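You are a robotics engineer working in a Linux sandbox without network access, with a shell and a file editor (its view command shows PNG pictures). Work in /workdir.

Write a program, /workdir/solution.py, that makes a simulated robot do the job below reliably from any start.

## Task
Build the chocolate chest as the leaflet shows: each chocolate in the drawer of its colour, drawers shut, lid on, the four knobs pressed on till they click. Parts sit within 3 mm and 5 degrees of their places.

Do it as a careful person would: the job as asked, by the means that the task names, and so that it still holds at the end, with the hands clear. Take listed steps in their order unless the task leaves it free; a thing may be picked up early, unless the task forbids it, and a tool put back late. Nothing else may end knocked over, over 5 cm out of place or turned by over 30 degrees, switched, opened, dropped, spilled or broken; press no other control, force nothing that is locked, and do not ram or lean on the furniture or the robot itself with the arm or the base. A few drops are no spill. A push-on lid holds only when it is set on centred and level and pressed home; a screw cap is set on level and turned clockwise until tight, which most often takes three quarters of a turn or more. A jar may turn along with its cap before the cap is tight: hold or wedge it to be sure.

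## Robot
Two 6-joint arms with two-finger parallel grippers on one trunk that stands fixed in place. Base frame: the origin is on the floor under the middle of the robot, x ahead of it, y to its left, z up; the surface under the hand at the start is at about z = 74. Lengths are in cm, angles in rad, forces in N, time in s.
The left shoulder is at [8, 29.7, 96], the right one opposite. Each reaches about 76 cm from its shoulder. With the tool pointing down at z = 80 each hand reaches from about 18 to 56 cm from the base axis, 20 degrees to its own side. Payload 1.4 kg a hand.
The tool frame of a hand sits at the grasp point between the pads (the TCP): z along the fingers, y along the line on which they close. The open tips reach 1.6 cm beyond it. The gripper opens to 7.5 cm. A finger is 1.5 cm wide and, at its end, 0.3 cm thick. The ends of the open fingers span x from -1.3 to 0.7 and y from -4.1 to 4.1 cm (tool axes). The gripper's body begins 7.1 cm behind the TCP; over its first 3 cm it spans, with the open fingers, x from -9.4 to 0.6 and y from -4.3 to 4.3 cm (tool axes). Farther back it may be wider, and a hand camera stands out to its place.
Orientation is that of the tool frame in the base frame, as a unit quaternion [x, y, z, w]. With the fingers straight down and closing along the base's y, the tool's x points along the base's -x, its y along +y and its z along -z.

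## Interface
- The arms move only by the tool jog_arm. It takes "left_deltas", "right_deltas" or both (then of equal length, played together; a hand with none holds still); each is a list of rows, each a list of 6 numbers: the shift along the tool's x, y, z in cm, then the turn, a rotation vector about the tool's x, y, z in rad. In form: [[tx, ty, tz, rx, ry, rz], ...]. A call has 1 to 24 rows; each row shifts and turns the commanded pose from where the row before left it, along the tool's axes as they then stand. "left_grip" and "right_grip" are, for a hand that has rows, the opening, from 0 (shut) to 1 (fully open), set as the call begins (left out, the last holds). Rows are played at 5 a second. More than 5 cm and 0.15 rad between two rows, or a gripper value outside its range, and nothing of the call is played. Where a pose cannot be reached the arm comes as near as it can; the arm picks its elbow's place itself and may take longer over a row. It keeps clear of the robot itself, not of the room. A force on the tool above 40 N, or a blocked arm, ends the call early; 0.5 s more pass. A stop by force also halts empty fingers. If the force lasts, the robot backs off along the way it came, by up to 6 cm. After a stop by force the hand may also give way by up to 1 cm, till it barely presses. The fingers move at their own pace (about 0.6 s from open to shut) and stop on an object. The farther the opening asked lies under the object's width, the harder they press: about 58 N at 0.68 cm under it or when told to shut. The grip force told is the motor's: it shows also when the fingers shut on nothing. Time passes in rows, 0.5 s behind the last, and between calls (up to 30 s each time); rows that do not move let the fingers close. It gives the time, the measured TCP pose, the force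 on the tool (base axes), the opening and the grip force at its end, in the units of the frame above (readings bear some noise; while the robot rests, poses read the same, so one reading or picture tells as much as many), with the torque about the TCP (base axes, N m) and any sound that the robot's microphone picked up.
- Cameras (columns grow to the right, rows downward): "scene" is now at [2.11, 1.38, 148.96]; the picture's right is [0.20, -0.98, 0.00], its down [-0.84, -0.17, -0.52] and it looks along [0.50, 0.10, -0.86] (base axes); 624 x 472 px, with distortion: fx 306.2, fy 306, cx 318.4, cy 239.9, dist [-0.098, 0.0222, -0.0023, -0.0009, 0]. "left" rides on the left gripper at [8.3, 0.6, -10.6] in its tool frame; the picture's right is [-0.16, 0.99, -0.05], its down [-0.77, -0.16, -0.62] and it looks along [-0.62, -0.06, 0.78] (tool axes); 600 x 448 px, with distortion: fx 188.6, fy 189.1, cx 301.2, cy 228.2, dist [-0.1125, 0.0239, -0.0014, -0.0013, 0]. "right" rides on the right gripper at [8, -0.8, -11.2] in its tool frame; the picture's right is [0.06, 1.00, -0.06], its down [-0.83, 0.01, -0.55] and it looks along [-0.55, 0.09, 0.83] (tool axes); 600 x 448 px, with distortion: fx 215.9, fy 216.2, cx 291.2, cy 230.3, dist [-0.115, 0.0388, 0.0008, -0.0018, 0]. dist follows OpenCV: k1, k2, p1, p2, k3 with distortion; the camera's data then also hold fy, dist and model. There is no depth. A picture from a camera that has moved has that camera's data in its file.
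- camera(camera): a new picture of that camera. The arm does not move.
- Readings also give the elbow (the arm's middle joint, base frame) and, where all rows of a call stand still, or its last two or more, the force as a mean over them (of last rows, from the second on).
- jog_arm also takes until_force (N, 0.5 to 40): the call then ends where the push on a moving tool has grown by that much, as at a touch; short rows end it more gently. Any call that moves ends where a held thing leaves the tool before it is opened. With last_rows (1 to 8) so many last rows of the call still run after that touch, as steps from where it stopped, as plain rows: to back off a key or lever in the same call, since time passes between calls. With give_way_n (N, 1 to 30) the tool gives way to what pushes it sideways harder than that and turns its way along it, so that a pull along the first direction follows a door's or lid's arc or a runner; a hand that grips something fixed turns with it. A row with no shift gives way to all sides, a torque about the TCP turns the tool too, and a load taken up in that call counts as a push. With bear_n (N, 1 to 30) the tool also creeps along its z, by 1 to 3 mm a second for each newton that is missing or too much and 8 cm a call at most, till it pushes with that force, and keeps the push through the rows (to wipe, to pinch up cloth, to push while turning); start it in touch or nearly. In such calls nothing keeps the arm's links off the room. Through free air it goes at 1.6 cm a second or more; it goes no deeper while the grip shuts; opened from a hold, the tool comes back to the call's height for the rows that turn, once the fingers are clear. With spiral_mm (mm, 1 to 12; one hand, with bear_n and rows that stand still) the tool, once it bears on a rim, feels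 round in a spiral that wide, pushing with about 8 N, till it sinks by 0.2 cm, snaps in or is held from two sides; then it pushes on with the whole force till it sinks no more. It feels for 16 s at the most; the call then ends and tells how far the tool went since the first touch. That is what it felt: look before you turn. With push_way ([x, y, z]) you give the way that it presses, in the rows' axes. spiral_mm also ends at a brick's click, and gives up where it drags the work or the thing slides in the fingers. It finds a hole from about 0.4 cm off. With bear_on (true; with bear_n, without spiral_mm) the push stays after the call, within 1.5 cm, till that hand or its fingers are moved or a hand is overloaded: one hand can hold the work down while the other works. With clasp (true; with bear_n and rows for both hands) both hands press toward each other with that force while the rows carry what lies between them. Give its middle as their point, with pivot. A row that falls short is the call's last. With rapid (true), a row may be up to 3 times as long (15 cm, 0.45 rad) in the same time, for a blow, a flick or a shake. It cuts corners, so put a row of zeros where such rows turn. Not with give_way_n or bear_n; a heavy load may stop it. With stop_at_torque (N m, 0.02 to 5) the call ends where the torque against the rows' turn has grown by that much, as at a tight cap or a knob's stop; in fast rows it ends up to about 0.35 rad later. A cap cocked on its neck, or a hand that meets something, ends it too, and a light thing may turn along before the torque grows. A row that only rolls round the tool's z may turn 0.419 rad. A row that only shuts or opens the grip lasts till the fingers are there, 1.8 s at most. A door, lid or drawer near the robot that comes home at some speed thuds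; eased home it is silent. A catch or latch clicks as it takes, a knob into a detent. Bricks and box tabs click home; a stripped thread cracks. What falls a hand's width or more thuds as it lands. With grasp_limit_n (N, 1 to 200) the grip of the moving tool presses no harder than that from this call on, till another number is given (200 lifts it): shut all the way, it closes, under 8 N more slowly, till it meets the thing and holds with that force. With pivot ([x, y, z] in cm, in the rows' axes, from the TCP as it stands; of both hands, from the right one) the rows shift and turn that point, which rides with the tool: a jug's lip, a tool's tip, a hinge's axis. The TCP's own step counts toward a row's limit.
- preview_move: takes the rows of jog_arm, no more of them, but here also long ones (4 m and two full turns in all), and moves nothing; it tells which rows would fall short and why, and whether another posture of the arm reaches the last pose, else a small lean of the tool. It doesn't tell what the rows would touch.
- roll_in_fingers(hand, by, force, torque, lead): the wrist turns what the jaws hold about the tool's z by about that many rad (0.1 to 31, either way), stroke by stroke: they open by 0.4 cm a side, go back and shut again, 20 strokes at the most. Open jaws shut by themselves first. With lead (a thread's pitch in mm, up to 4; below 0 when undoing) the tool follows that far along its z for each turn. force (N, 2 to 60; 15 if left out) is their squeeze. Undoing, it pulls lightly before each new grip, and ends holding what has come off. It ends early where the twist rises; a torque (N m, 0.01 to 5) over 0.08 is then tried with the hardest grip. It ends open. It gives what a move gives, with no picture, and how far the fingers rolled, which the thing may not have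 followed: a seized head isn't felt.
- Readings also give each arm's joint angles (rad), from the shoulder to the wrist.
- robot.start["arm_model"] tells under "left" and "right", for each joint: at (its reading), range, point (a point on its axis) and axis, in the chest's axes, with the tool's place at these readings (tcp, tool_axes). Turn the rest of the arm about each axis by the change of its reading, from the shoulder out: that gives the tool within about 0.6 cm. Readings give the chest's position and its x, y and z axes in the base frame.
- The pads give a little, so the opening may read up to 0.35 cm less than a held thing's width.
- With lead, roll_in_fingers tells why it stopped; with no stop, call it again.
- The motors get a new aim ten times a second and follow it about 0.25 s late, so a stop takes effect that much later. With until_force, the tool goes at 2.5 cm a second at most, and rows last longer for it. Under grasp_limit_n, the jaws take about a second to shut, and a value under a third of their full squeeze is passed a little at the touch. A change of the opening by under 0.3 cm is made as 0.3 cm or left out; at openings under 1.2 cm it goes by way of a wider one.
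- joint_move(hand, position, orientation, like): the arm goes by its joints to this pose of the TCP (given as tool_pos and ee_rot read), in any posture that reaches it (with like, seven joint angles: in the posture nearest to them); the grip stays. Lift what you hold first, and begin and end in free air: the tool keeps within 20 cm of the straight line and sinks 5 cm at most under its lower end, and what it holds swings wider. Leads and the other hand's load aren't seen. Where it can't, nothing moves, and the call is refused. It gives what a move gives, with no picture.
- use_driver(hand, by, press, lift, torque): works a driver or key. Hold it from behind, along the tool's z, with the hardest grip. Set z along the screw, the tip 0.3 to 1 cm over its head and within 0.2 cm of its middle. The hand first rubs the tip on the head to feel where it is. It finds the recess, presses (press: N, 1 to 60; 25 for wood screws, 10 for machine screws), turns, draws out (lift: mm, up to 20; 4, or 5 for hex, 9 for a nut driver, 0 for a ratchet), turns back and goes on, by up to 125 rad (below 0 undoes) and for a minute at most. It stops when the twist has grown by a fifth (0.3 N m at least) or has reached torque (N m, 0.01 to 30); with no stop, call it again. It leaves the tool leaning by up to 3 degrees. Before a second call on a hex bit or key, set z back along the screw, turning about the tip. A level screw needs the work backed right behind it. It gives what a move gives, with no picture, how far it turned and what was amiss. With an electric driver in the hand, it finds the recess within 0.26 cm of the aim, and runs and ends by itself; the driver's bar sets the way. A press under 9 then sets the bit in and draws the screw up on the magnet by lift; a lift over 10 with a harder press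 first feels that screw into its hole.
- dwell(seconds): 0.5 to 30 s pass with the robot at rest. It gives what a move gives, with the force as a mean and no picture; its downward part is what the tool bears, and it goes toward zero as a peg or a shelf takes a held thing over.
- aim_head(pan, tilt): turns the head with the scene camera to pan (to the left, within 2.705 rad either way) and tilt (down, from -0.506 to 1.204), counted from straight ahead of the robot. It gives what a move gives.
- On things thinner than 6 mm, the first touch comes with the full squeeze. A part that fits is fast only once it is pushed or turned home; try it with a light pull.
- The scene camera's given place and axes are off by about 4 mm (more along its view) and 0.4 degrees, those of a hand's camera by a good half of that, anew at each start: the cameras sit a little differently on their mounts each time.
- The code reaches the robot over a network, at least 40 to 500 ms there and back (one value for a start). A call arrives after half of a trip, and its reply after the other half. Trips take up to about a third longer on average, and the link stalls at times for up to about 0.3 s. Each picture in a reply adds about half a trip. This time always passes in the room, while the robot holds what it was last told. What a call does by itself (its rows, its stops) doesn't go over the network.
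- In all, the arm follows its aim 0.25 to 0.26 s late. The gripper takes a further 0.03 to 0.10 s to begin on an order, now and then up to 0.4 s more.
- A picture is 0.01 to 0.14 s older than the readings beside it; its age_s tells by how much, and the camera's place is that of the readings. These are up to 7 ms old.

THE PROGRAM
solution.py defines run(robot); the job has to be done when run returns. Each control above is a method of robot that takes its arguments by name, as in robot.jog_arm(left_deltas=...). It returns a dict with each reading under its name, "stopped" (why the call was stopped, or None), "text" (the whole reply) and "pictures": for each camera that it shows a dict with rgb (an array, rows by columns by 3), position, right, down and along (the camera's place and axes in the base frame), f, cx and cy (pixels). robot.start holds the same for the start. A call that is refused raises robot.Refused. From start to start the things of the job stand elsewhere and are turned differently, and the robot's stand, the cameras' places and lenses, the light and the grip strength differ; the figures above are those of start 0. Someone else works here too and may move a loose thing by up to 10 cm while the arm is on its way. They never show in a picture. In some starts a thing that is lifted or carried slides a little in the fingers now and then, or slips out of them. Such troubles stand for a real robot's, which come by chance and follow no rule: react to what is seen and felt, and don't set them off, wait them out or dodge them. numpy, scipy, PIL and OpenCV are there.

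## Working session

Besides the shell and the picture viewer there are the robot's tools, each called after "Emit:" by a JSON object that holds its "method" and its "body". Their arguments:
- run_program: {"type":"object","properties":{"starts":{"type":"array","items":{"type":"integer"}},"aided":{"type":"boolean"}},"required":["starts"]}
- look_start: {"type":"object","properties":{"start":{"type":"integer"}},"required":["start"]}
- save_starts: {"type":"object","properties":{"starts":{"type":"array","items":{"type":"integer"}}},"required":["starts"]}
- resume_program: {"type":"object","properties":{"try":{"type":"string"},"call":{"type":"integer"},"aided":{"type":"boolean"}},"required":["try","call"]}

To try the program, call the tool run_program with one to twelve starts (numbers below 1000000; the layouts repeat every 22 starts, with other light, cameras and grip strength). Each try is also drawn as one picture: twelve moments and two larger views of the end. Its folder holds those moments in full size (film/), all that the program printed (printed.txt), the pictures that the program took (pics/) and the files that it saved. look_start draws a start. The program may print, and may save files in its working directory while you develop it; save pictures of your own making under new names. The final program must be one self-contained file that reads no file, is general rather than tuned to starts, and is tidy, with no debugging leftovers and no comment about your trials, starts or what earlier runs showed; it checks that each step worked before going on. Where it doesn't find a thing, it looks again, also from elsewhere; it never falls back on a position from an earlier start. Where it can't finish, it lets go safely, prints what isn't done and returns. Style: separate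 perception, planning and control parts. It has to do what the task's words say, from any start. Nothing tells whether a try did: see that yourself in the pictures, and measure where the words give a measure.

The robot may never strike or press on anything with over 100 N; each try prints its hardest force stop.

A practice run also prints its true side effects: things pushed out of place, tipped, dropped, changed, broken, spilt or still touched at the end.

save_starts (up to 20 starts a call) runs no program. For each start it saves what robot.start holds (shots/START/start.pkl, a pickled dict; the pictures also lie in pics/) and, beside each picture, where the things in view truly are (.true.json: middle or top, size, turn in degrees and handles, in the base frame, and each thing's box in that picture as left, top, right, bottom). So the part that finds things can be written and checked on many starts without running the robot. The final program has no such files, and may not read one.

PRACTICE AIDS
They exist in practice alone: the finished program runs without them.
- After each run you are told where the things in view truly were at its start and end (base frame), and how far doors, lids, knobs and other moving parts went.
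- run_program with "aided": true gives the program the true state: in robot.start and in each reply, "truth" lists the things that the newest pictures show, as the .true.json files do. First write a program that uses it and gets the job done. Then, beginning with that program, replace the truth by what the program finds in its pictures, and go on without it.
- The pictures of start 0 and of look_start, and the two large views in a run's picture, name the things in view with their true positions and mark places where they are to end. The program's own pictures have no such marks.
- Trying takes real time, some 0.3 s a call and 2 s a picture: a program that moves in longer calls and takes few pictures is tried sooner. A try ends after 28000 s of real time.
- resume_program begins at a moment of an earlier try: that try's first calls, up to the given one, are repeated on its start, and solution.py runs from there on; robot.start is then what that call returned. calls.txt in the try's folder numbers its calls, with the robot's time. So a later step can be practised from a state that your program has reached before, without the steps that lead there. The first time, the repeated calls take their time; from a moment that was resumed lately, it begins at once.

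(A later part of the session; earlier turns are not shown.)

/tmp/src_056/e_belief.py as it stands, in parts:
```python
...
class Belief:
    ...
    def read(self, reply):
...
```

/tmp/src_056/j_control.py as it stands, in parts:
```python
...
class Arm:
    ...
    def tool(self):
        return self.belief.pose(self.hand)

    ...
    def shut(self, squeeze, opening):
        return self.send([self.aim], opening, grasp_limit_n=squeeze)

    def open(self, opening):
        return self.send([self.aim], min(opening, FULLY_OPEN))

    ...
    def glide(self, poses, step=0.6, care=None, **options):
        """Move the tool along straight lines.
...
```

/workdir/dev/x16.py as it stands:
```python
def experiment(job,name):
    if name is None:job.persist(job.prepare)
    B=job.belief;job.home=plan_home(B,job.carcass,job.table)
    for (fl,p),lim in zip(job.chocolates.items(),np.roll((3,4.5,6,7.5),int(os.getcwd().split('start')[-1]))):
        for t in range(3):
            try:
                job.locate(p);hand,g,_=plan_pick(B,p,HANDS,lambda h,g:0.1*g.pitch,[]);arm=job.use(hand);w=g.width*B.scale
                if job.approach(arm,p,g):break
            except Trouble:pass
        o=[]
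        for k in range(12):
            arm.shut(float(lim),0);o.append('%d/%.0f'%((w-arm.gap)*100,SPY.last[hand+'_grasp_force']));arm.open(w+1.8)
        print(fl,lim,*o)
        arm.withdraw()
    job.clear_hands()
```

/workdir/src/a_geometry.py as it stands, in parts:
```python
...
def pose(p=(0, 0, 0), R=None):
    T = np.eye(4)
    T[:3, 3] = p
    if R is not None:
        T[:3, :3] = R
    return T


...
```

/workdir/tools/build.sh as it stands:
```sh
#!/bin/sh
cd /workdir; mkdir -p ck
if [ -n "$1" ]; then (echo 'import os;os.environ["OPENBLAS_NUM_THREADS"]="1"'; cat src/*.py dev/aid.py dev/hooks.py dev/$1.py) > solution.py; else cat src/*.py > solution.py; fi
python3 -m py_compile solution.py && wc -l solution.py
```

Emit:
{"method": "run_program", "body": {"starts": [61,1003,1010,1012], "aided": true}}

```text
start 61: the program ran to its end; ended at 307 s after 185 calls; force stops 0; side effects: blue sweet broken; picture: runs/065_start61/film.png
truly, at the start (base frame, cm): chest carcass middle [41.7, 21.4, 77.2], turned -100.0 degrees; gold divider middle [53.8, 59.6, 75.2], turned 5.0 degrees; white shelf insert middle [28.5, 60.0, 74.8], turned 145.0 degrees; gold bow lid middle [46.2, -4.3, 74.5], turned -53.0 degrees; green paper drawer middle [54.5, 40.3, 74.5], turned -107.0 degrees; green foil chocolate middle [42.4, 7.9, 74.1], turned 39.0 degrees; blue paper drawer middle [44.3, 41.9, 74.5], turned -122.0 degrees; blue foil chocolate middle [57.9, 12.0, 74.1], turned 99.0 degrees; purple paper drawer middle [52.0, 50.4, 74.5], turned -66.0 degrees; purple foil chocolate middle [53.0, 13.5, 74.1], turned -36.0 degrees; red paper drawer middle [42.2, 50.5, 74.5], turned -60.0 degrees; red foil chocolate middle [61.8, 15.9, 74.1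], turned 51.0 degrees; gold drawer knob middle [58.7, 6.7, 73.9], turned 140.0 degrees; gold drawer knob middle [56.2, 33.2, 73.9], turned 172.0 degrees
truly, at the end (base frame, cm): chest carcass middle [41.7, 21.4, 77.2], turned -100.0 degrees; gold divider middle [53.8, 59.6, 75.2], turned 5.0 degrees; white shelf insert middle [28.5, 60.0, 74.8], turned 145.0 degrees; gold bow lid middle [46.2, -4.3, 74.5], turned -53.0 degrees; green paper drawer middle [54.5, 40.3, 74.5], turned -107.0 degrees; green foil chocolate middle [42.4, 8.1, 74.1], turned 39.0 degrees; blue paper drawer middle [44.3, 41.9, 74.5], turned -122.0 degrees; blue foil chocolate middle [57.9, 12.0, 74.1], turned 102.0 degrees; purple paper drawer middle [52.0, 50.4, 74.5], turned -66.0 degrees; purple foil chocolate middle [52.8, 13.7, 74.1], turned -38.0 degrees; red paper drawer middle [42.2, 50.5, 74.5], turned -60.0 degrees; red foil chocolate middle [53.4, 21.2, 74.1], turned 55.0 degrees; gold drawer knob middle [58.7, 6.7, 73.9], turned 140.0 degrees; gold drawer knob middle [60.7, 22.1, 73.9], turned 38.0 degrees
red 7.5 14/11 17/7 17/6 17/6 17/7 17/5 17/6 17/5 17/6 17/6 17/6 17/5
green 3.0 1/3 11/5 7/2 15/7 7/3 15/6 25/2 22/6 18/5 22/6 22/6 22/6
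blue 4.5 4/5 18/5 29/6 36/18 29/3 32/5 36/5 43/23 46/5 46/6 46/6 46/6
purple 6.0 22/5 25/10 22/7 22/6 22/6 22/6 22/5 25/9 22/6 22/7 25/9 22/7
cpu 9 calls 185

start 1003: the program ran to its end; ended at 300 s after 181 calls; force stops 0; side effects: none; picture: runs/065_start1003/film.png
truly, at the start (base frame, cm): chest carcass middle [47.7, 22.9, 78.9], turned 129.0 degrees; gold divider middle [45.4, 59.7, 76.9], turned 8.0 degrees; white shelf insert middle [24.1, 56.6, 76.5], turned -38.0 degrees; gold bow lid middle [48.7, -15.7, 76.2], turned 174.0 degrees; blue paper drawer middle [40.9, 38.8, 76.2], turned 54.0 degrees; blue foil chocolate middle [35.8, 18.6, 75.8], turned -132.0 degrees; green paper drawer middle [46.7, 52.0, 76.2], turned -80.0 degrees; green foil chocolate middle [46.5, 12.2, 75.8], turned -47.0 degrees; purple paper drawer middle [28.3, 32.3, 76.2], turned 137.0 degrees; purple foil chocolate middle [59.6, -3.7, 75.8], turned -134.0 degrees; red paper drawer middle [52.7, 39.0, 76.2], turned -68.0 degrees; red foil chocolate middle [59.9, 15.0, 75.8], turned -102.0 degrees; gold drawer knob middle [50.9, 5.9, 75.6], turned 119.0 degrees; gold drawer knob middle [51.4, 9.5, 75.6], turned -38.0 degrees; gold drawer knob middle [48.1, -0.1, 75.6], turned 142.0 degrees; gold drawer knob middle [56.9, 34.0, 75.6], turned -147.0 degrees
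truly, at the end (base frame, cm): chest carcass middle [47.7, 22.9, 78.9], turned 129.0 degrees; gold divider middle [45.4, 59.7, 76.9], turned 8.0 degrees; white shelf insert middle [24.1, 56.6, 76.5], turned -38.0 degrees; gold bow lid middle [48.7, -15.7, 76.2], turned 174.0 degrees; blue paper drawer middle [40.9, 38.8, 76.2], turned 54.0 degrees; blue foil chocolate middle [35.7, 18.8, 75.8], turned -130.0 degrees; green paper drawer middle [46.7, 52.0, 76.2], turned -80.0 degrees; green foil chocolate middle [46.0, 12.0, 75.8], turned -51.0 degrees; purple paper drawer middle [28.3, 32.3, 76.2], turned 137.0 degrees; purple foil chocolate middle [59.8, -3.5, 75.8], turned -134.0 degrees; red paper drawer middle [52.7, 39.0, 76.2], turned -68.0 degrees; red foil chocolate middle [59.9, 15.0, 75.8], turned -103.0 degrees; gold drawer knob middle [50.9, 5.9, 75.6], turned 119.0 degrees; gold drawer knob middle [51.4, 9.5, 75.6], turned -38.0 degrees; gold drawer knob middle [48.1, -0.1, 75.6], turned 142.0 degrees; gold drawer knob middle [56.9, 34.0, 75.6], turned -147.0 degrees
red 4.5 13/6 13/7 15/5 15/6 20/9 18/7 18/6 18/6 18/6 18/6 18/6 18/6
green 6.0 12/6 14/9 14/9 14/10 16/9 14/7 16/10 16/10 14/6 16/9 14/7 16/9
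blue 7.5 12/11 12/10 12/11 12/6 14/9 14/7 16/12 14/8 16/11 16/10 14/7 16/10
purple 3.0 6/4 14/6 19/20 16/7 14/6 19/20 19/7 16/5 16/6 16/6 16/6 16/6
cpu 8 calls 181

start 1010: the program ran to its end; ended at 309 s after 183 calls; force stops 0; side effects: purple sweet broken; picture: runs/065_start1010/film.png
truly, at the start (base frame, cm): chest carcass middle [32.6, 10.3, 77.8], turned -94.0 degrees; gold divider middle [59.8, 48.4, 75.8], turned -9.0 degrees; white shelf insert middle [28.1, -23.5, 75.4], turned 13.0 degrees; gold bow lid middle [37.3, 56.4, 75.1], turned 166.0 degrees; green paper drawer middle [45.5, 44.0, 75.2], turned 95.0 degrees; green foil chocolate middle [40.7, 3.1, 74.7], turned 118.0 degrees; red paper drawer middle [42.3, 31.3, 75.2], turned -98.0 degrees; red foil chocolate middle [57.9, 6.0, 74.7], turned 8.0 degrees; blue paper drawer middle [66.5, 34.9, 75.2], turned 98.0 degrees; blue foil chocolate middle [63.2, 15.8, 74.7], turned -144.0 degrees; purple paper drawer middle [48.0, 20.0, 75.2], turned -122.0 degrees; purple foil chocolate middle [37.5, -6.4, 74.7], turned 113.0 degrees; gold drawer knob middle [53.1, 3.5, 74.5], turned 85.0 degrees; gold drawer knob middle [62.0, 6.9, 74.5], turned -134.0 degrees; gold drawer knob middle [51.9, -20.8, 74.5], turned -48.0 degrees; gold drawer knob middle [44.8, -9.9, 74.5], turned 168.0 degrees
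truly, at the end (base frame, cm): chest carcass middle [32.6, 10.3, 77.8], turned -94.0 degrees; gold divider middle [59.8, 48.4, 75.8], turned -9.0 degrees; white shelf insert middle [28.1, -23.5, 75.4], turned 13.0 degrees; gold bow lid middle [37.3, 56.4, 75.1], turned 166.0 degrees; green paper drawer middle [45.5, 44.0, 75.2], turned 95.0 degrees; green foil chocolate middle [40.6, 3.3, 74.7], turned 113.0 degrees; red paper drawer middle [42.3, 31.3, 75.2], turned -98.0 degrees; red foil chocolate middle [58.0, 6.0, 74.7], turned 8.0 degrees; blue paper drawer middle [66.5, 34.9, 75.2], turned 98.0 degrees; blue foil chocolate middle [63.2, 15.8, 74.7], turned -141.0 degrees; purple paper drawer middle [48.0, 20.0, 75.2], turned -122.0 degrees; purple foil chocolate middle [37.5, -6.4, 74.7], turned 113.0 degrees; gold drawer knob middle [53.1, 3.5, 74.5], turned 85.0 degrees; gold drawer knob middle [62.0, 6.9, 74.5], turned -134.0 degrees; gold drawer knob middle [51.9, -20.8, 74.5], turned -48.0 degrees; gold drawer knob middle [44.8, -9.9, 74.5], turned 168.0 degrees
red 6.0 16/4 16/5 16/5 16/5 21/8 18/6 21/8 18/7 18/6 18/6 18/6 18/6
green 7.5 14/10 11/11 11/10 11/9 14/10 14/11 17/11 14/6 17/10 14/6 19/11 14/5
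blue 3.0 8/4 14/19 22/4 22/4 22/6 22/6 22/6 22/6 22/6 22/6 22/6 22/6
purple 4.5 5/4 31/3 42/5 47/4 47/5 47/6 50/6 50/5 53/5 56/5 61/5 64/6
cpu 9 calls 183

start 1012: the program ran to its end; ended at 281 s after 178 calls; force stops 0; side effects: none; picture: runs/065_start1012/film.png
truly, at the start (base frame, cm): chest carcass middle [50.6, 8.3, 78.6], turned 124.0 degrees; gold divider middle [64.2, 48.1, 76.4], turned -6.0 degrees; white shelf insert middle [51.2, 55.6, 75.9], turned -113.0 degrees; gold bow lid middle [52.1, -21.5, 75.6], turned 166.0 degrees; red paper drawer middle [64.4, 26.1, 75.7], turned -115.0 degrees; red foil chocolate middle [63.4, -7.0, 75.2], turned -81.0 degrees; purple paper drawer middle [51.9, 42.6, 75.7], turned 68.0 degrees; purple foil chocolate middle [58.6, 21.2, 75.2], turned -68.0 degrees; green paper drawer middle [49.4, 22.2, 75.7], turned -105.0 degrees; green foil chocolate middle [31.7, 33.2, 75.2], turned 94.0 degrees; blue paper drawer middle [66.4, 36.7, 75.7], turned 83.0 degrees; blue foil chocolate middle [63.3, 7.7, 75.2], turned 151.0 degrees; gold drawer knob middle [38.7, 13.2, 75.0], turned 74.0 degrees; gold drawer knob middle [69.9, 19.5, 75.0], turned -83.0 degrees; gold drawer knob middle [51.7, 28.5, 75.0], turned -90.0 degrees; gold drawer knob middle [31.8, -1.9, 75.0], turned -34.0 degrees
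truly, at the end (base frame, cm): chest carcass middle [50.6, 8.3, 78.6], turned 124.0 degrees; gold divider middle [64.2, 48.1, 76.4], turned -6.0 degrees; white shelf insert middle [51.2, 55.6, 75.9], turned -113.0 degrees; gold bow lid middle [52.1, -21.5, 75.6], turned 166.0 degrees; red paper drawer middle [64.4, 26.1, 75.7], turned -115.0 degrees; red foil chocolate middle [63.5, -7.0, 75.2], turned -82.0 degrees; purple paper drawer middle [51.9, 42.6, 75.7], turned 68.0 degrees; purple foil chocolate middle [58.7, 21.4, 75.2], turned -68.0 degrees; green paper drawer middle [49.4, 22.2, 75.7], turned -105.0 degrees; green foil chocolate middle [31.7, 33.2, 75.2], turned 93.0 degrees; blue paper drawer middle [66.4, 36.7, 75.7], turned 83.0 degrees; blue foil chocolate middle [63.8, 8.2, 75.2], turned 152.0 degrees; gold drawer knob middle [38.7, 13.2, 75.0], turned 74.0 degrees; gold drawer knob middle [69.9, 19.5, 75.0], turned -83.0 degrees; gold drawer knob middle [51.7, 28.5, 75.0], turned -90.0 degrees; gold drawer knob middle [31.8, -1.9, 75.0], turned -34.0 degrees
red 3.0 17/6 17/6 17/6 17/6 17/6 29/5 24/4 31/5 27/3 36/14 22/2 27/3
green 4.5 18/20 18/6 18/7 18/6 18/6 18/6 18/6 18/6 18/6 18/6 18/6 18/6
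blue 6.0 18/5 18/6 18/6 18/6 18/5 18/6 18/6 18/5 18/5 18/6 18/6 18/6
purple 7.5 13/9 13/9 13/9 16/9 16/8 16/9 16/9 13/7 16/8 13/7 16/8 16/8
cpu 7 calls 178
```

```bash
cd /workdir && python3 - <<'EOF'
s=open('dev/x16.py').read()
s=s.replace("(3,4.5,6,7.5)","(6.5,7.8,6.5,7.8)").replace("range(12)","range(16)").replace("            arm.shut(float","            arm.glide([arm.tool@pose(Y*.35*(-1)**k)]);arm.shut(float").replace(";arm.open(w+1.8)",";arm.open(w+1.8-.02*k)").replace("*o)","*o[:4],'..',*o[-3:])")
open('dev/x16.py','w').write(s)
EOF
tools/build.sh x16; cat src/f_tracker.py | sed -n 1,110p
```

```text
3311 solution.py


# =============================================================================
# Perception 3: fitting the models to a picture
# =============================================================================

TELLING = np.array([0.3, 0.5, 1, 1, 1, 1, 1, 1, 0.4, 0.6, 0], np.float32)
FACING_SURE = 1.0
HALF_TURN = pose(R=rot_z(math.pi))


class View:
    """One picture, taken while the robot stood as the belief has it."""

    def __init__(self, belief, name, lens, shot):
        self.belief, self.name, self.lens = belief, name, lens
        self.told, self.image = camera_pose(shot), lens.develop(shot["rgb"])
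        self.hsv = to_hsv(cv2.GaussianBlur(self.image, (0, 0), 0.7))
        self.cache, self.fits, self.focus = {}, {}, ()

    def camera(self):
        return self.belief.camera(self.name, self.told)

    def colour_map(self, colour, level=0):
        """Likeness to a colour, halved in size `level` times."""
        if (colour, level) not in self.cache:
            self.cache[colour, level] = (cv2.pyrDown(self.colour_map(colour, level - 1)) if level
                                         else likeness(self.hsv, colour))
        return self.cache[colour, level]

    def bodies(self):
        """All that may show, as {thing: (shape, pose in the camera's frame, scale)}."""
        belief, back = self.belief, inv(self.camera()[0])
        placed = {part: (part.shape, back @ belief.pose(part), belief.scale)
                  for part in belief.located()}
        for hand in HANDS:
            for i, (shape, T, _) in enumerate(belief.robot_bodies(hand)):
                if i == 0 or hand != self.name:
                    placed[(hand, i) if i else hand] = (shape, back @ T, 1)
        return placed

    def stage(self, placed):
        return Stage(self.lens, placed, inv(self.camera()[0]) @ pose(Z * (self.belief.table + MAT)))

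    def confirms(self, part):
        return part in self.fits and self.fits[part].good

    def denies(self, part):
        return part in self.fits and not self.fits[part].good and self.fits[part].shown > 0.35


def may_hide(body, other_body):
    (a, near), (b, far) = ((apply(T, s.middle * k), s.radius * k) for s, T, k in (body, other_body))
    cones = sum(math.asin(r / norm(c)) if r < norm(c) else math.pi for c, r in ((a, near), (b, far)))
    return math.acos(np.clip(unit(a) @ unit(b), -1, 1)) < cones + 0.1


class Fit:
    """Fits one body to a view. `spread` is the covariance of its twist and growth."""

    def __init__(self, view, body, others, spread, search=True):
        self.view, self.body, self.spread = view, body, spread
        self.others = [b for b in others if may_hide(body, b)]
        self.mat = inv(view.camera()[0]) @ pose(Z * (view.belief.table + MAT))
        self.change = np.zeros(7)
        self.good, self.support, self.fill, self.shown, self.surface = False, 0.0, 0.0, 0.0, None
        if not self.trace():
            return
        doubt = self.doubt() * search
        if doubt > 2.0:
            self.lock_on(doubt)
            if not self.trace():
                return
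        if doubt > 1.0:
            self.snap(5)
            self.snap(4)
            if not self.trace():
                return
        self.snap(3)
        self.snap(2)
        self.judge()

    def placed(self):
        shape, T, scale = self.body
        return shape, twist(self.change[:6]) @ T, scale * (1 + self.change[6])

    def trace(self):
        shape, T, _ = self.placed()
        lens = self.view.lens
        self.zoom = lens.f / max(norm(apply(T, shape.middle)), 8.0)
        self.stage = Stage(lens, [self.placed()] + self.others, self.mat)
        self.spacing = np.clip(self.zoom * shape.radius / 20, 1.2, 5.0)
        self.outline = self.stage.outline(0, self.spacing)
        self.traced_at = self.change.copy()
        self.motion = pixel_jacobian(lens, self.outline.points, T[:3, 3])
        self.across = np.einsum("ni,nik->nk", self.outline.normals, self.motion)
        return len(self.across) >= 8

    def doubt(self):
        return math.sqrt(np.mean(np.sum(self.across @ self.spread * self.across, axis=1)))

    def lock_on(self, doubt):
        """A random search, from blurred to sharp, for the pose that puts the colours right."""
        pick = slice(None, None, len(self.across) // 90 + 1)
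        o, rng = self.outline, np.random.default_rng(0)
        top = int(np.clip(math.log2(min(doubt, self.zoom * self.body[0].radius / 2)), 1, 4))
        spread, prior = self.spread * 2, np.linalg.pinv(self.spread, hermitian=True)
        for level in np.round(np.linspace(top, 0, 6)).astype(int):
            values, vectors = np.linalg.eigh(spread)
            trials = self.change + rng.normal(size=(300, 7)) * np.sqrt(abs(values)) @ vectors.T
```

Emit:
{"method": "run_program", "body": {"starts": [61,1010,1014], "aided": true}}

```text
start 61: the program ran to its end; ended at 432 s after 277 calls; force stops 0; side effects: blue sweet broken; red sweet broken; purple sweet broken; picture: runs/066_start61/film.png
truly, at the start (base frame, cm): chest carcass middle [41.7, 21.4, 77.2], turned -100.0 degrees; gold divider middle [53.8, 59.6, 75.2], turned 5.0 degrees; white shelf insert middle [28.5, 60.0, 74.8], turned 145.0 degrees; gold bow lid middle [46.2, -4.3, 74.5], turned -53.0 degrees; green paper drawer middle [54.5, 40.3, 74.5], turned -107.0 degrees; green foil chocolate middle [42.4, 7.9, 74.1], turned 39.0 degrees; blue paper drawer middle [44.3, 41.9, 74.5], turned -122.0 degrees; blue foil chocolate middle [57.9, 12.0, 74.1], turned 99.0 degrees; purple paper drawer middle [52.0, 50.4, 74.5], turned -66.0 degrees; purple foil chocolate middle [53.0, 13.5, 74.1], turned -36.0 degrees; red paper drawer middle [42.2, 50.5, 74.5], turned -60.0 degrees; red foil chocolate middle [61.8, 15.9, 74.1], turned 51.0 degrees; gold drawer knob middle [58.7, 6.7, 73.9], turned 140.0 degrees; gold drawer knob middle [56.2, 33.2, 73.9], turned 172.0 degrees
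truly, at the end (base frame, cm): chest carcass middle [41.7, 21.4, 77.2], turned -100.0 degrees; gold divider middle [53.8, 59.6, 75.2], turned 5.0 degrees; white shelf insert middle [28.5, 60.0, 74.8], turned 145.0 degrees; gold bow lid middle [51.0, -0.5, 74.5], turned -53.0 degrees; green paper drawer middle [54.5, 40.3, 74.5], turned -107.0 degrees; green foil chocolate middle [41.2, 8.5, 74.1], turned 78.0 degrees; blue paper drawer middle [44.3, 41.9, 74.5], turned -122.0 degrees; blue foil chocolate middle [58.5, 12.2, 74.1], turned 97.0 degrees; purple paper drawer middle [52.0, 50.4, 74.5], turned -66.0 degrees; purple foil chocolate middle [53.2, 13.5, 74.1], turned -38.0 degrees; red paper drawer middle [42.2, 50.5, 74.5], turned -60.0 degrees; red foil chocolate middle [62.4, 17.5, 74.1], turned 53.0 degrees; gold drawer knob middle [58.7, 6.7, 73.9], turned 140.0 degrees; gold drawer knob middle [60.7, 22.1, 73.9], turned 38.0 degrees
red 7.8 14/11 21/5 24/10 24/10 .. 38/10 38/10 38/6
green 6.5 17/6 21/9 21/9 21/11 .. 248/0 248/0 248/0
blue 7.8 14/10 14/10 24/5 28/9 .. 38/10 42/6 42/6
purple 6.5 11/11 18/2 18/9 22/10 .. 39/6 43/7 43/10
cpu 8 calls 277

start 1010: the program ran to its end; ended at 451 s after 282 calls; force stops 0; side effects: green sweet broken; red sweet broken; purple sweet broken; picture: runs/066_start1010/film.png
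truly, at the start (base frame, cm): chest carcass middle [32.6, 10.3, 77.8], turned -94.0 degrees; gold divider middle [59.8, 48.4, 75.8], turned -9.0 degrees; white shelf insert middle [28.1, -23.5, 75.4], turned 13.0 degrees; gold bow lid middle [37.3, 56.4, 75.1], turned 166.0 degrees; green paper drawer middle [45.5, 44.0, 75.2], turned 95.0 degrees; green foil chocolate middle [40.7, 3.1, 74.7], turned 118.0 degrees; red paper drawer middle [42.3, 31.3, 75.2], turned -98.0 degrees; red foil chocolate middle [57.9, 6.0, 74.7], turned 8.0 degrees; blue paper drawer middle [66.5, 34.9, 75.2], turned 98.0 degrees; blue foil chocolate middle [63.2, 15.8, 74.7], turned -144.0 degrees; purple paper drawer middle [48.0, 20.0, 75.2], turned -122.0 degrees; purple foil chocolate middle [37.5, -6.4, 74.7], turned 113.0 degrees; gold drawer knob middle [53.1, 3.5, 74.5], turned 85.0 degrees; gold drawer knob middle [62.0, 6.9, 74.5], turned -134.0 degrees; gold drawer knob middle [51.9, -20.8, 74.5], turned -48.0 degrees; gold drawer knob middle [44.8, -9.9, 74.5], turned 168.0 degrees
truly, at the end (base frame, cm): chest carcass middle [32.6, 10.3, 77.8], turned -94.0 degrees; gold divider middle [59.8, 48.4, 75.8], turned -9.0 degrees; white shelf insert middle [28.1, -23.5, 75.4], turned 13.0 degrees; gold bow lid middle [37.3, 56.4, 75.1], turned 166.0 degrees; green paper drawer middle [45.5, 44.0, 75.2], turned 95.0 degrees; green foil chocolate middle [40.1, 4.0, 74.7], turned 112.0 degrees; red paper drawer middle [42.3, 31.3, 75.2], turned -98.0 degrees; red foil chocolate middle [58.7, 6.7, 74.7], turned 12.0 degrees; blue paper drawer middle [66.5, 34.9, 75.2], turned 98.0 degrees; blue foil chocolate middle [64.5, 16.7, 74.7], turned -164.0 degrees; purple paper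 drawer middle [48.0, 20.0, 75.2], turned -122.0 degrees; purple foil chocolate middle [37.7, -6.6, 74.7], turned 106.0 degrees; gold drawer knob middle [53.1, 3.5, 74.5], turned 85.0 degrees; gold drawer knob middle [62.0, 6.9, 74.5], turned -134.0 degrees; gold drawer knob middle [51.9, -20.8, 74.5], turned -48.0 degrees; gold drawer knob middle [44.8, -9.9, 74.5], turned 168.0 degrees
red 6.5 13/4 21/10 21/10 21/10 .. 35/6 41/11 41/9
green 7.8 33/8 31/7 31/5 31/6 .. 42/12 39/11 42/5
blue 6.5 19/5 22/9 19/7 22/9 .. 249/38 246/0 249/19
purple 7.8 17/9 17/9 17/9 45/6 .. 67/7 70/6 70/7
cpu 8 calls 282

start 1014: the program ran to its end; ended at 502 s after 295 calls; force stops 0; side effects: none; picture: runs/066_start1014/film.png
truly, at the start (base frame, cm): chest carcass middle [49.2, 29.1, 77.5], turned -82.0 degrees; gold divider middle [45.5, 61.9, 75.5], turned 13.0 degrees; white shelf insert middle [20.1, 56.0, 75.1], turned 124.0 degrees; gold bow lid middle [40.7, 4.4, 74.8], turned -176.0 degrees; blue paper drawer middle [60.0, 43.4, 74.8], turned -105.0 degrees; blue foil chocolate middle [61.0, 27.8, 74.3], turned -60.0 degrees; green paper drawer middle [40.9, 38.6, 74.8], turned 116.0 degrees; green foil chocolate middle [53.7, -16.6, 74.3], turned 156.0 degrees; purple paper drawer middle [54.7, 51.8, 74.8], turned -101.0 degrees; purple foil chocolate middle [55.0, -1.6, 74.3], turned 27.0 degrees; red paper drawer middle [34.5, 46.2, 74.8], turned 58.0 degrees; red foil chocolate middle [57.3, 13.8, 74.3], turned 149.0 degrees; gold drawer knob middle [40.1, 31.7, 74.1], turned -40.0 degrees; gold drawer knob middle [62.0, -0.7, 74.1], turned 135.0 degrees; gold drawer knob middle [58.3, 33.5, 74.1], turned 172.0 degrees; gold drawer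 knob middle [54.3, -11.4, 74.1], turned 109.0 degrees
truly, at the end (base frame, cm): chest carcass middle [49.2, 29.1, 77.5], turned -82.0 degrees; gold divider middle [45.5, 61.9, 75.5], turned 13.0 degrees; white shelf insert middle [20.1, 56.0, 75.1], turned 124.0 degrees; gold bow lid middle [40.7, 4.4, 74.8], turned -176.0 degrees; blue paper drawer middle [60.0, 43.4, 74.8], turned -105.0 degrees; blue foil chocolate middle [61.2, 27.4, 74.3], turned -62.0 degrees; green paper drawer middle [40.9, 38.6, 74.8], turned 116.0 degrees; green foil chocolate middle [51.5, -16.5, 74.3], turned 152.0 degrees; purple paper drawer middle [54.7, 51.8, 74.8], turned -101.0 degrees; purple foil chocolate middle [52.1, -8.6, 74.3], turned 12.0 degrees; red paper drawer middle [34.5, 46.2, 74.8], turned 58.0 degrees; red foil chocolate middle [58.2, 13.2, 74.3], turned 143.0 degrees; gold drawer knob middle [40.1, 31.7, 74.1], turned -40.0 degrees; gold drawer knob middle [62.0, -0.7, 74.1], turned 135.0 degrees; gold drawer knob middle [54.3, -11.4, 74.1], turned 109.0 degrees
red 6.5 3/6 3/6 3/6 5/6 .. 16/9 26/7 253/46
green 7.8 15/8 15/11 17/10 17/10 .. 23/6 27/11 29/22
blue 6.5 6/5 12/5 19/8 20/6 .. 27/6 27/6 27/6
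purple 7.8 13/11 13/11 13/10 13/10 .. 254/0 254/39 254/34
cpu 8 calls 295
```

```bash
cd /workdir; ls; wc -l src/*.py; ls runs | tail -5; cat tools/build.sh
```

```text
__pycache__
ck
dev
pics
runs
shots
solution.py
src
start0
tmp
tools
   211 src/a_geometry.py
    98 src/b_solids.py
   130 src/c_models.py
   258 src/d_picture.py
   222 src/e_belief.py
   297 src/f_tracker.py
   338 src/g_search.py
   459 src/h_planning.py
   126 src/i_ways.py
   260 src/j_control.py
   407 src/k_skills.py
   176 src/l_fitting.py
   151 src/m_job.py
  3133 total
065_start1012
065_start61
066_start1010
066_start1014
066_start61
#!/bin/sh
cd /workdir; mkdir -p ck
if [ -n "$1" ]; then (echo 'import os;os.environ["OPENBLAS_NUM_THREADS"]="1"'; cat src/*.py dev/aid.py dev/hooks.py dev/$1.py) > solution.py; else cat src/*.py > solution.py; fi
python3 -m py_compile solution.py && wc -l solution.py
```

```bash
cd /workdir; cat src/f_tracker.py
```

```text
# =============================================================================
# Perception 3: fitting the models to a picture
# =============================================================================

TELLING = np.array([0.3, 0.5, 1, 1, 1, 1, 1, 1, 0.4, 0.6, 0], np.float32)
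FACING_SURE = 1.0
HALF_TURN = pose(R=rot_z(math.pi))


class View:
    """One picture, taken while the robot stood as the belief has it."""

    def __init__(self, belief, name, lens, shot):
        self.belief, self.name, self.lens = belief, name, lens
        self.told, self.image = camera_pose(shot), lens.develop(shot["rgb"])
        self.hsv = to_hsv(cv2.GaussianBlur(self.image, (0, 0), 0.7))
        self.cache, self.fits, self.focus = {}, {}, ()

    def camera(self):
        return self.belief.camera(self.name, self.told)

    def colour_map(self, colour, level=0):
        """Likeness to a colour, halved in size `level` times."""
        if (colour, level) not in self.cache:
            self.cache[colour, level] = (cv2.pyrDown(self.colour_map(colour, level - 1)) if level
                                         else likeness(self.hsv, colour))
        return self.cache[colour, level]

    def bodies(self):
        """All that may show, as {thing: (shape, pose in the camera's frame, scale)}."""
        belief, back = self.belief, inv(self.camera()[0])
        placed = {part: (part.shape, back @ belief.pose(part), belief.scale)
                  for part in belief.located()}
        for hand in HANDS:
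            for i, (shape, T, _) in enumerate(belief.robot_bodies(hand)):
                if i == 0 or hand != self.name:
                    placed[(hand, i) if i else hand] = (shape, back @ T, 1)
        return placed

    def stage(self, placed):
        return Stage(self.lens, placed, inv(self.camera()[0]) @ pose(Z * (self.belief.table + MAT)))

    def confirms(self, part):
        return part in self.fits and self.fits[part].good

    def denies(self, part):
        return part in self.fits and not self.fits[part].good and self.fits[part].shown > 0.35


def may_hide(body, other_body):
    (a, near), (b, far) = ((apply(T, s.middle * k), s.radius * k) for s, T, k in (body, other_body))
    cones = sum(math.asin(r / norm(c)) if r < norm(c) else math.pi for c, r in ((a, near), (b, far)))
    return math.acos(np.clip(unit(a) @ unit(b), -1, 1)) < cones + 0.1


class Fit:
    """Fits one body to a view. `spread` is the covariance of its twist and growth."""

    def __init__(self, view, body, others, spread, search=True):
        self.view, self.body, self.spread = view, body, spread
        self.others = [b for b in others if may_hide(body, b)]
        self.mat = inv(view.camera()[0]) @ pose(Z * (view.belief.table + MAT))
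        self.change = np.zeros(7)
        self.good, self.support, self.fill, self.shown, self.surface = False, 0.0, 0.0, 0.0, None
        if not self.trace():
            return
        doubt = self.doubt() * search
        if doubt > 2.0:
            self.lock_on(doubt)
            if not self.trace():
                return
        if doubt > 1.0:
            self.snap(5)
            self.snap(4)
            if not self.trace():
                return
        self.snap(3)
        self.snap(2)
        self.judge()

    def placed(self):
        shape, T, scale = self.body
        return shape, twist(self.change[:6]) @ T, scale * (1 + self.change[6])

    def trace(self):
        shape, T, _ = self.placed()
        lens = self.view.lens
        self.zoom = lens.f / max(norm(apply(T, shape.middle)), 8.0)
        self.stage = Stage(lens, [self.placed()] + self.others, self.mat)
        self.spacing = np.clip(self.zoom * shape.radius / 20, 1.2, 5.0)
        self.outline = self.stage.outline(0, self.spacing)
        self.traced_at = self.change.copy()
        self.motion = pixel_jacobian(lens, self.outline.points, T[:3, 3])
        self.across = np.einsum("ni,nik->nk", self.outline.normals, self.motion)
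        return len(self.across) >= 8

    def doubt(self):
        return math.sqrt(np.mean(np.sum(self.across @ self.spread * self.across, axis=1)))

    def lock_on(self, doubt):
        """A random search, from blurred to sharp, for the pose that puts the colours right."""
        pick = slice(None, None, len(self.across) // 90 + 1)
        o, rng = self.outline, np.random.default_rng(0)
        top = int(np.clip(math.log2(min(doubt, self.zoom * self.body[0].radius / 2)), 1, 4))
        spread, prior = self.spread * 2, np.linalg.pinv(self.spread, hermitian=True)
        for level in np.round(np.linspace(top, 0, 6)).astype(int):
            values, vectors = np.linalg.eigh(spread)
            trials = self.change + rng.normal(size=(300, 7)) * np.sqrt(abs(values)) @ vectors.T
            pixels = (o.pixels[pick] + np.einsum("nik,mk->mni", self.motion[pick], trials))
            pixels, score = pixels / 2 ** level, 0
            for colour in np.unique([o.before[pick], o.after[pick]]):
                sign = (o.after[pick] == colour) * 1.0 - (o.before[pick] == colour)
                if TELLING[colour] and sign.any():
                    step, at = (o.normals[pick] * sign[:, None])[sign != 0] * 1.2, pixels[:, sign != 0]
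                    chart = self.view.colour_map(colour, level)
                    score = score + TELLING[colour] * (sample(chart, at + step)
                                                       - 0.8 * sample(chart, at - step)).sum(axis=1)
            score = score / pixels.shape[1] - 0.002 * np.sum(trials @ prior * trials, axis=1)
            best = trials[np.argsort(-score)[:24]]
            self.change, spread = best[:10].mean(axis=0), np.cov(best.T) + 0.08 * spread

    def snap(self, reach):
        """Pull the outline onto the nearest fitting edges."""
        moved = SimpleNamespace(**vars(self.outline))
        moved.pixels = moved.pixels + self.motion @ (self.change - self.traced_at)
        offsets, quality = match_edges(self.view.image, moved, reach)
        self.edge = moved
        J, aim = self.across, offsets + self.across @ self.change
        weight = min(1.0, 1.5 / math.sqrt(len(J))) / (0.4 ** 2 + (0.02 * self.zoom) ** 2)
        for width in (reach * 0.7, reach * 0.5, reach * 0.4, reach * 0.4):
            w = weight * quality / (1 + ((aim - J @ self.change) / width) ** 2) ** 2
            self.information, self.pull = J.T * w @ J, J.T * w @ aim
            self.change = self.spread @ np.linalg.solve(
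                np.eye(7) + self.information @ self.spread, self.pull)
        self.misses = np.where(quality > 0.25, aim - J @ self.change, np.inf)
        zoom = np.maximum(self.view.lens.f / self.outline.points[:, 2] - 5, self.zoom)
        self.matched = abs(self.misses) < 0.8 + 0.02 * zoom

    def judge(self):
        """Share of the edges found, share of the surface in the right colour, share unhidden."""
        stage, count = self.stage, len(self.body[0].solids)
        low = np.maximum(stage.low[:count].min(axis=0), -200)
        high = np.minimum(stage.high[:count].max(axis=0), np.add(stage.lens.size, 200))
        pixels = low + (high - low) * (np.mgrid[:18, :18].reshape(2, -1).T + 0.5) / 18
        shown = stage.cast(pixels)[1]
        own = (stage.body[shown] == 0) & lookup(stage.lens.valid, pixels)
        alone = Stage(stage.lens, stage.placed[:1], self.mat).cast(pixels)[1] >= 0
        colours = stage.colours[shown[own]]
        fit = likeness(lookup(self.view.hsv, pixels[own]), colours)
        self.fill = (fit * TELLING[colours]).sum() / max(TELLING[colours].sum(), 1e-6)
        self.fill = min(1.0, self.fill + 0.15 * self.body[0].is_round.all())
        self.shown, self.surface = own.sum() / max(alone.sum(), 1), pixels[own]
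        _, cell, crowd = np.unique(self.outline.pixels // self.spacing @ (1, 1j),
                                   return_inverse=True, return_counts=True)
        sure = np.where(self.outline.polarity == 0, 1.0, 0.3) * self.outline.points[:, 2] / crowd[cell]
        self.support = (self.matched * sure).sum() / sure.sum()
        self.good = (self.support > 0.45 and self.fill > 0.5 and self.support + self.fill > 1.2
                     and not (self.body[0].is_round.all() and (self.spill() > 0.3 or self.is_twin())))

    def is_twin(self):
        """Whether the fit has settled on another known thing of the same look."""
        shape, T, scale = self.placed()
        sight = unit(apply(T, shape.middle * scale))
        return any(norm(np.cross(sight, apply(U, s.middle * k))) < 0.6 for s, U, k in self.others
                   if np.array_equal(s.colours, shape.colours))

    def spill(self):
        """Share of the outline beyond which the body's colour goes on, where bare table should be."""
        edge, table = self.edge, COLOUR["table"]
        outward = (edge.after == table) * 1.0 - (edge.before == table)
        beyond = edge.pixels + edge.normals * outward[:, None] * (3 + 0.4 * self.zoom)
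        same = likeness(lookup(self.view.hsv, beyond), self.body[0].colours[0]) > 0.5
        return np.mean(same & (outward != 0))

    def mottle(self):
        """Share of the flat outer faces that is much darker or lighter than the rest of its face."""
        stage, (shape, T, scale) = self.stage, self.placed()
        depth, shown, normals = stage.cast(self.surface)
        points = stage.lens.rays(self.surface) * depth[:, None] - apply(T, shape.middle * scale)
        height = np.sum(points * normals, axis=1)
        faces = np.unique(np.c_[stage.colours[shown], normals, height].round(2), axis=0,
                          return_inverse=True)[1].ravel()
        light = np.log(lookup(self.view.hsv, self.surface)[:, 2] + 10)
        usual = np.array([np.median(light[faces == face]) for face in range(faces.max() + 1)])
        odd = ramp(abs(light - usual[faces]), 0.1, 0.3)
        return np.mean(odd * (height > 0) * ~shape.is_round[shown])

    @cached_property
    def merit(self):
        """From 0 to 2. Round things look much alike from all sides, so there the bar is higher."""
        if not self.good:
            return 0.0
        if not self.body[0].is_round.all():
            return self.support + self.fill - self.mottle()
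        misses = (self.misses - np.median(self.misses[self.matched])) / (0.25 + 0.025 * self.zoom)
        return np.mean(1 / (1 + misses ** 2)) + self.fill

    def surprise(self, spread):
        """How badly the fit goes with a tighter spread (a chi-square)."""
        free = self.change
        bound = spread @ np.linalg.solve(np.eye(7) + self.information @ spread, self.pull)
        return (bound @ (self.pull - self.information @ bound)
                + (free - bound) @ (2 * self.pull - self.information @ (free + bound)))


def relative(view, thing):
    """How a thing's twist in the camera's frame, and its growth, depend on the state."""
    belief, (camera, camera_J) = view.belief, view.camera()
    growth = belief.columns("scale", [[isinstance(thing, Part) / belief.scale]])
    return np.vstack([adjoint(inv(camera)) @ (belief.frame(thing)[1] - camera_J), growth])


def freedom(part):
    if part.parent in HANDS:
        return ON_PADS + np.array([0, 0.1, 0, 0.1, 0, 0.1]) * (part.kind == "lid")
    if part.parent is None:
        return ON_TABLE
    return ON_RUNNERS if part.kind == "drawer" else ANY_WAY


def check_facing(view, drawer):
    """Weigh which end of a drawer shows the gold peg, and turn the model round if need be."""
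    placed = view.bodies()
    _, T, scale = placed[drawer]
    lens, stage = view.lens, view.stage(list(placed.values()))
    for sign, end in ((1, T), (-1, T @ HALF_TURN)):
        peg = apply(end, (PEG[:3, 3] - Y * 0.3) * scale)
        face = apply(end, (PEG[:3, 3] + [(x, -0.02, z) for x in (-1.5, 1.5) for z in (-0.5, 0, 0.5)])
                     * scale)
        points = np.vstack([peg, face])
        size = 0.4 * lens.f / peg[2]
        if (-unit(peg) @ -end[:3, 1] < 0.25 or size < 2.2 or not lens.sees(points).all()
                or (stage.cast(lens.project(points))[0] < points[:, 2] - 0.8).any()):
            continue
        spots = lens.project(peg) + np.mgrid[-5:6, -5:6].T * size / 5
        plain = np.median(sample(view.image, lens.project(face)[None])[0], axis=0)
        basis = np.c_[plain, unit(np.array([1.0, 0.8, 0.35])) * norm(plain)]
        gold = np.linalg.lstsq(basis, sample(view.image, spots).reshape(-1, 3).T, rcond=None)[0][1]
        gold = gold.reshape(11, 11) / (0.45 if drawer.flavour == "red" else 0.18)
        if gold[::10, ::10].max() < 1:
            drawer.facing += sign * np.clip(2 * gold[2:9, 2:9].max() - 2, -1, 1) * min(size / 3, 2)
    if drawer.facing < 0:
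        drawer.local = drawer.local @ HALF_TURN
    drawer.facing = min(abs(drawer.facing), 2.5)


def track_part(view, part, slack):
    """Fit a part that may have shifted by about `slack`, and update the belief.

    What it carries is fitted along with it, as far as that is not in focus itself.
    """
    belief, J, placed = view.belief, relative(view, part), view.bodies()
    movers = {part} if view.confirms(part.root()) else {part, part.root()}
    spread = J @ belief.cov @ J.T
    loose = np.hstack([J[:, belief.slots[m]] * freedom(m) * slack for m in movers])
    body = joined(belief.pieces(part, view.focus)), *placed[part][1:]
    others = [placed[thing] for thing in placed if thing not in belief.family(part, view.focus)]
    fit = Fit(view, body, others, spread * 1.5 + loose @ loose.T, slack > 0)
    if fit.good:
        if fit.surprise(spread) > 16:
            for mover in movers:
                belief.loosen(mover, freedom(mover) * max(slack, 0.2))
        belief.update(J, fit.information, fit.pull)
        if part.kind == "drawer" and part.root() is part:
            check_facing(view, part)
    view.fits[part] = fit
    return fit.good


def track_fingers(view):
    """The hand's own fingers tell how its camera sits on the bracket."""
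    belief, J, placed = view.belief, relative(view, view.name), view.bodies()
    fit = Fit(view, placed.pop(view.name), list(placed.values()), J @ belief.cov @ J.T)
    if fit.good:
        belief.update(J, fit.information * 0.3, fit.pull * 0.3)
    view.fits[view.name] = fit


def track(view, focus=(), most=7):
    """Update the belief by the parts in focus and the other parts that show best."""
    belief, placed = view.belief, view.bodies()
    view.focus, sizes = focus, {}
    for part in belief.located():
        shape, T, scale = placed[part]
        points = apply(T, shape.skin[::len(shape.skin) // 40 + 1] * scale)
        share = view.lens.sees(points).mean()
        edge_on = part.kind == "divider" and part.parent == view.name and abs(part.local[1, 0]) > 0.7
        if shape.traced.any() and not edge_on and share > (0.1 if part in focus else 0.5):
            sizes[part] = share * shape.radius / norm(points.mean(axis=0))
    for rank, part in enumerate(sorted(sizes, key=lambda p: (p.root() is not p, -sizes[p]))):
        if part in focus:
            if not track_part(view, part, 0.08) and view.fits[part].shown > 0.2:
                track_part(view, part, 0.7)
        elif rank < most and part.root() is part:
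            track_part(view, part, 0.04)
```

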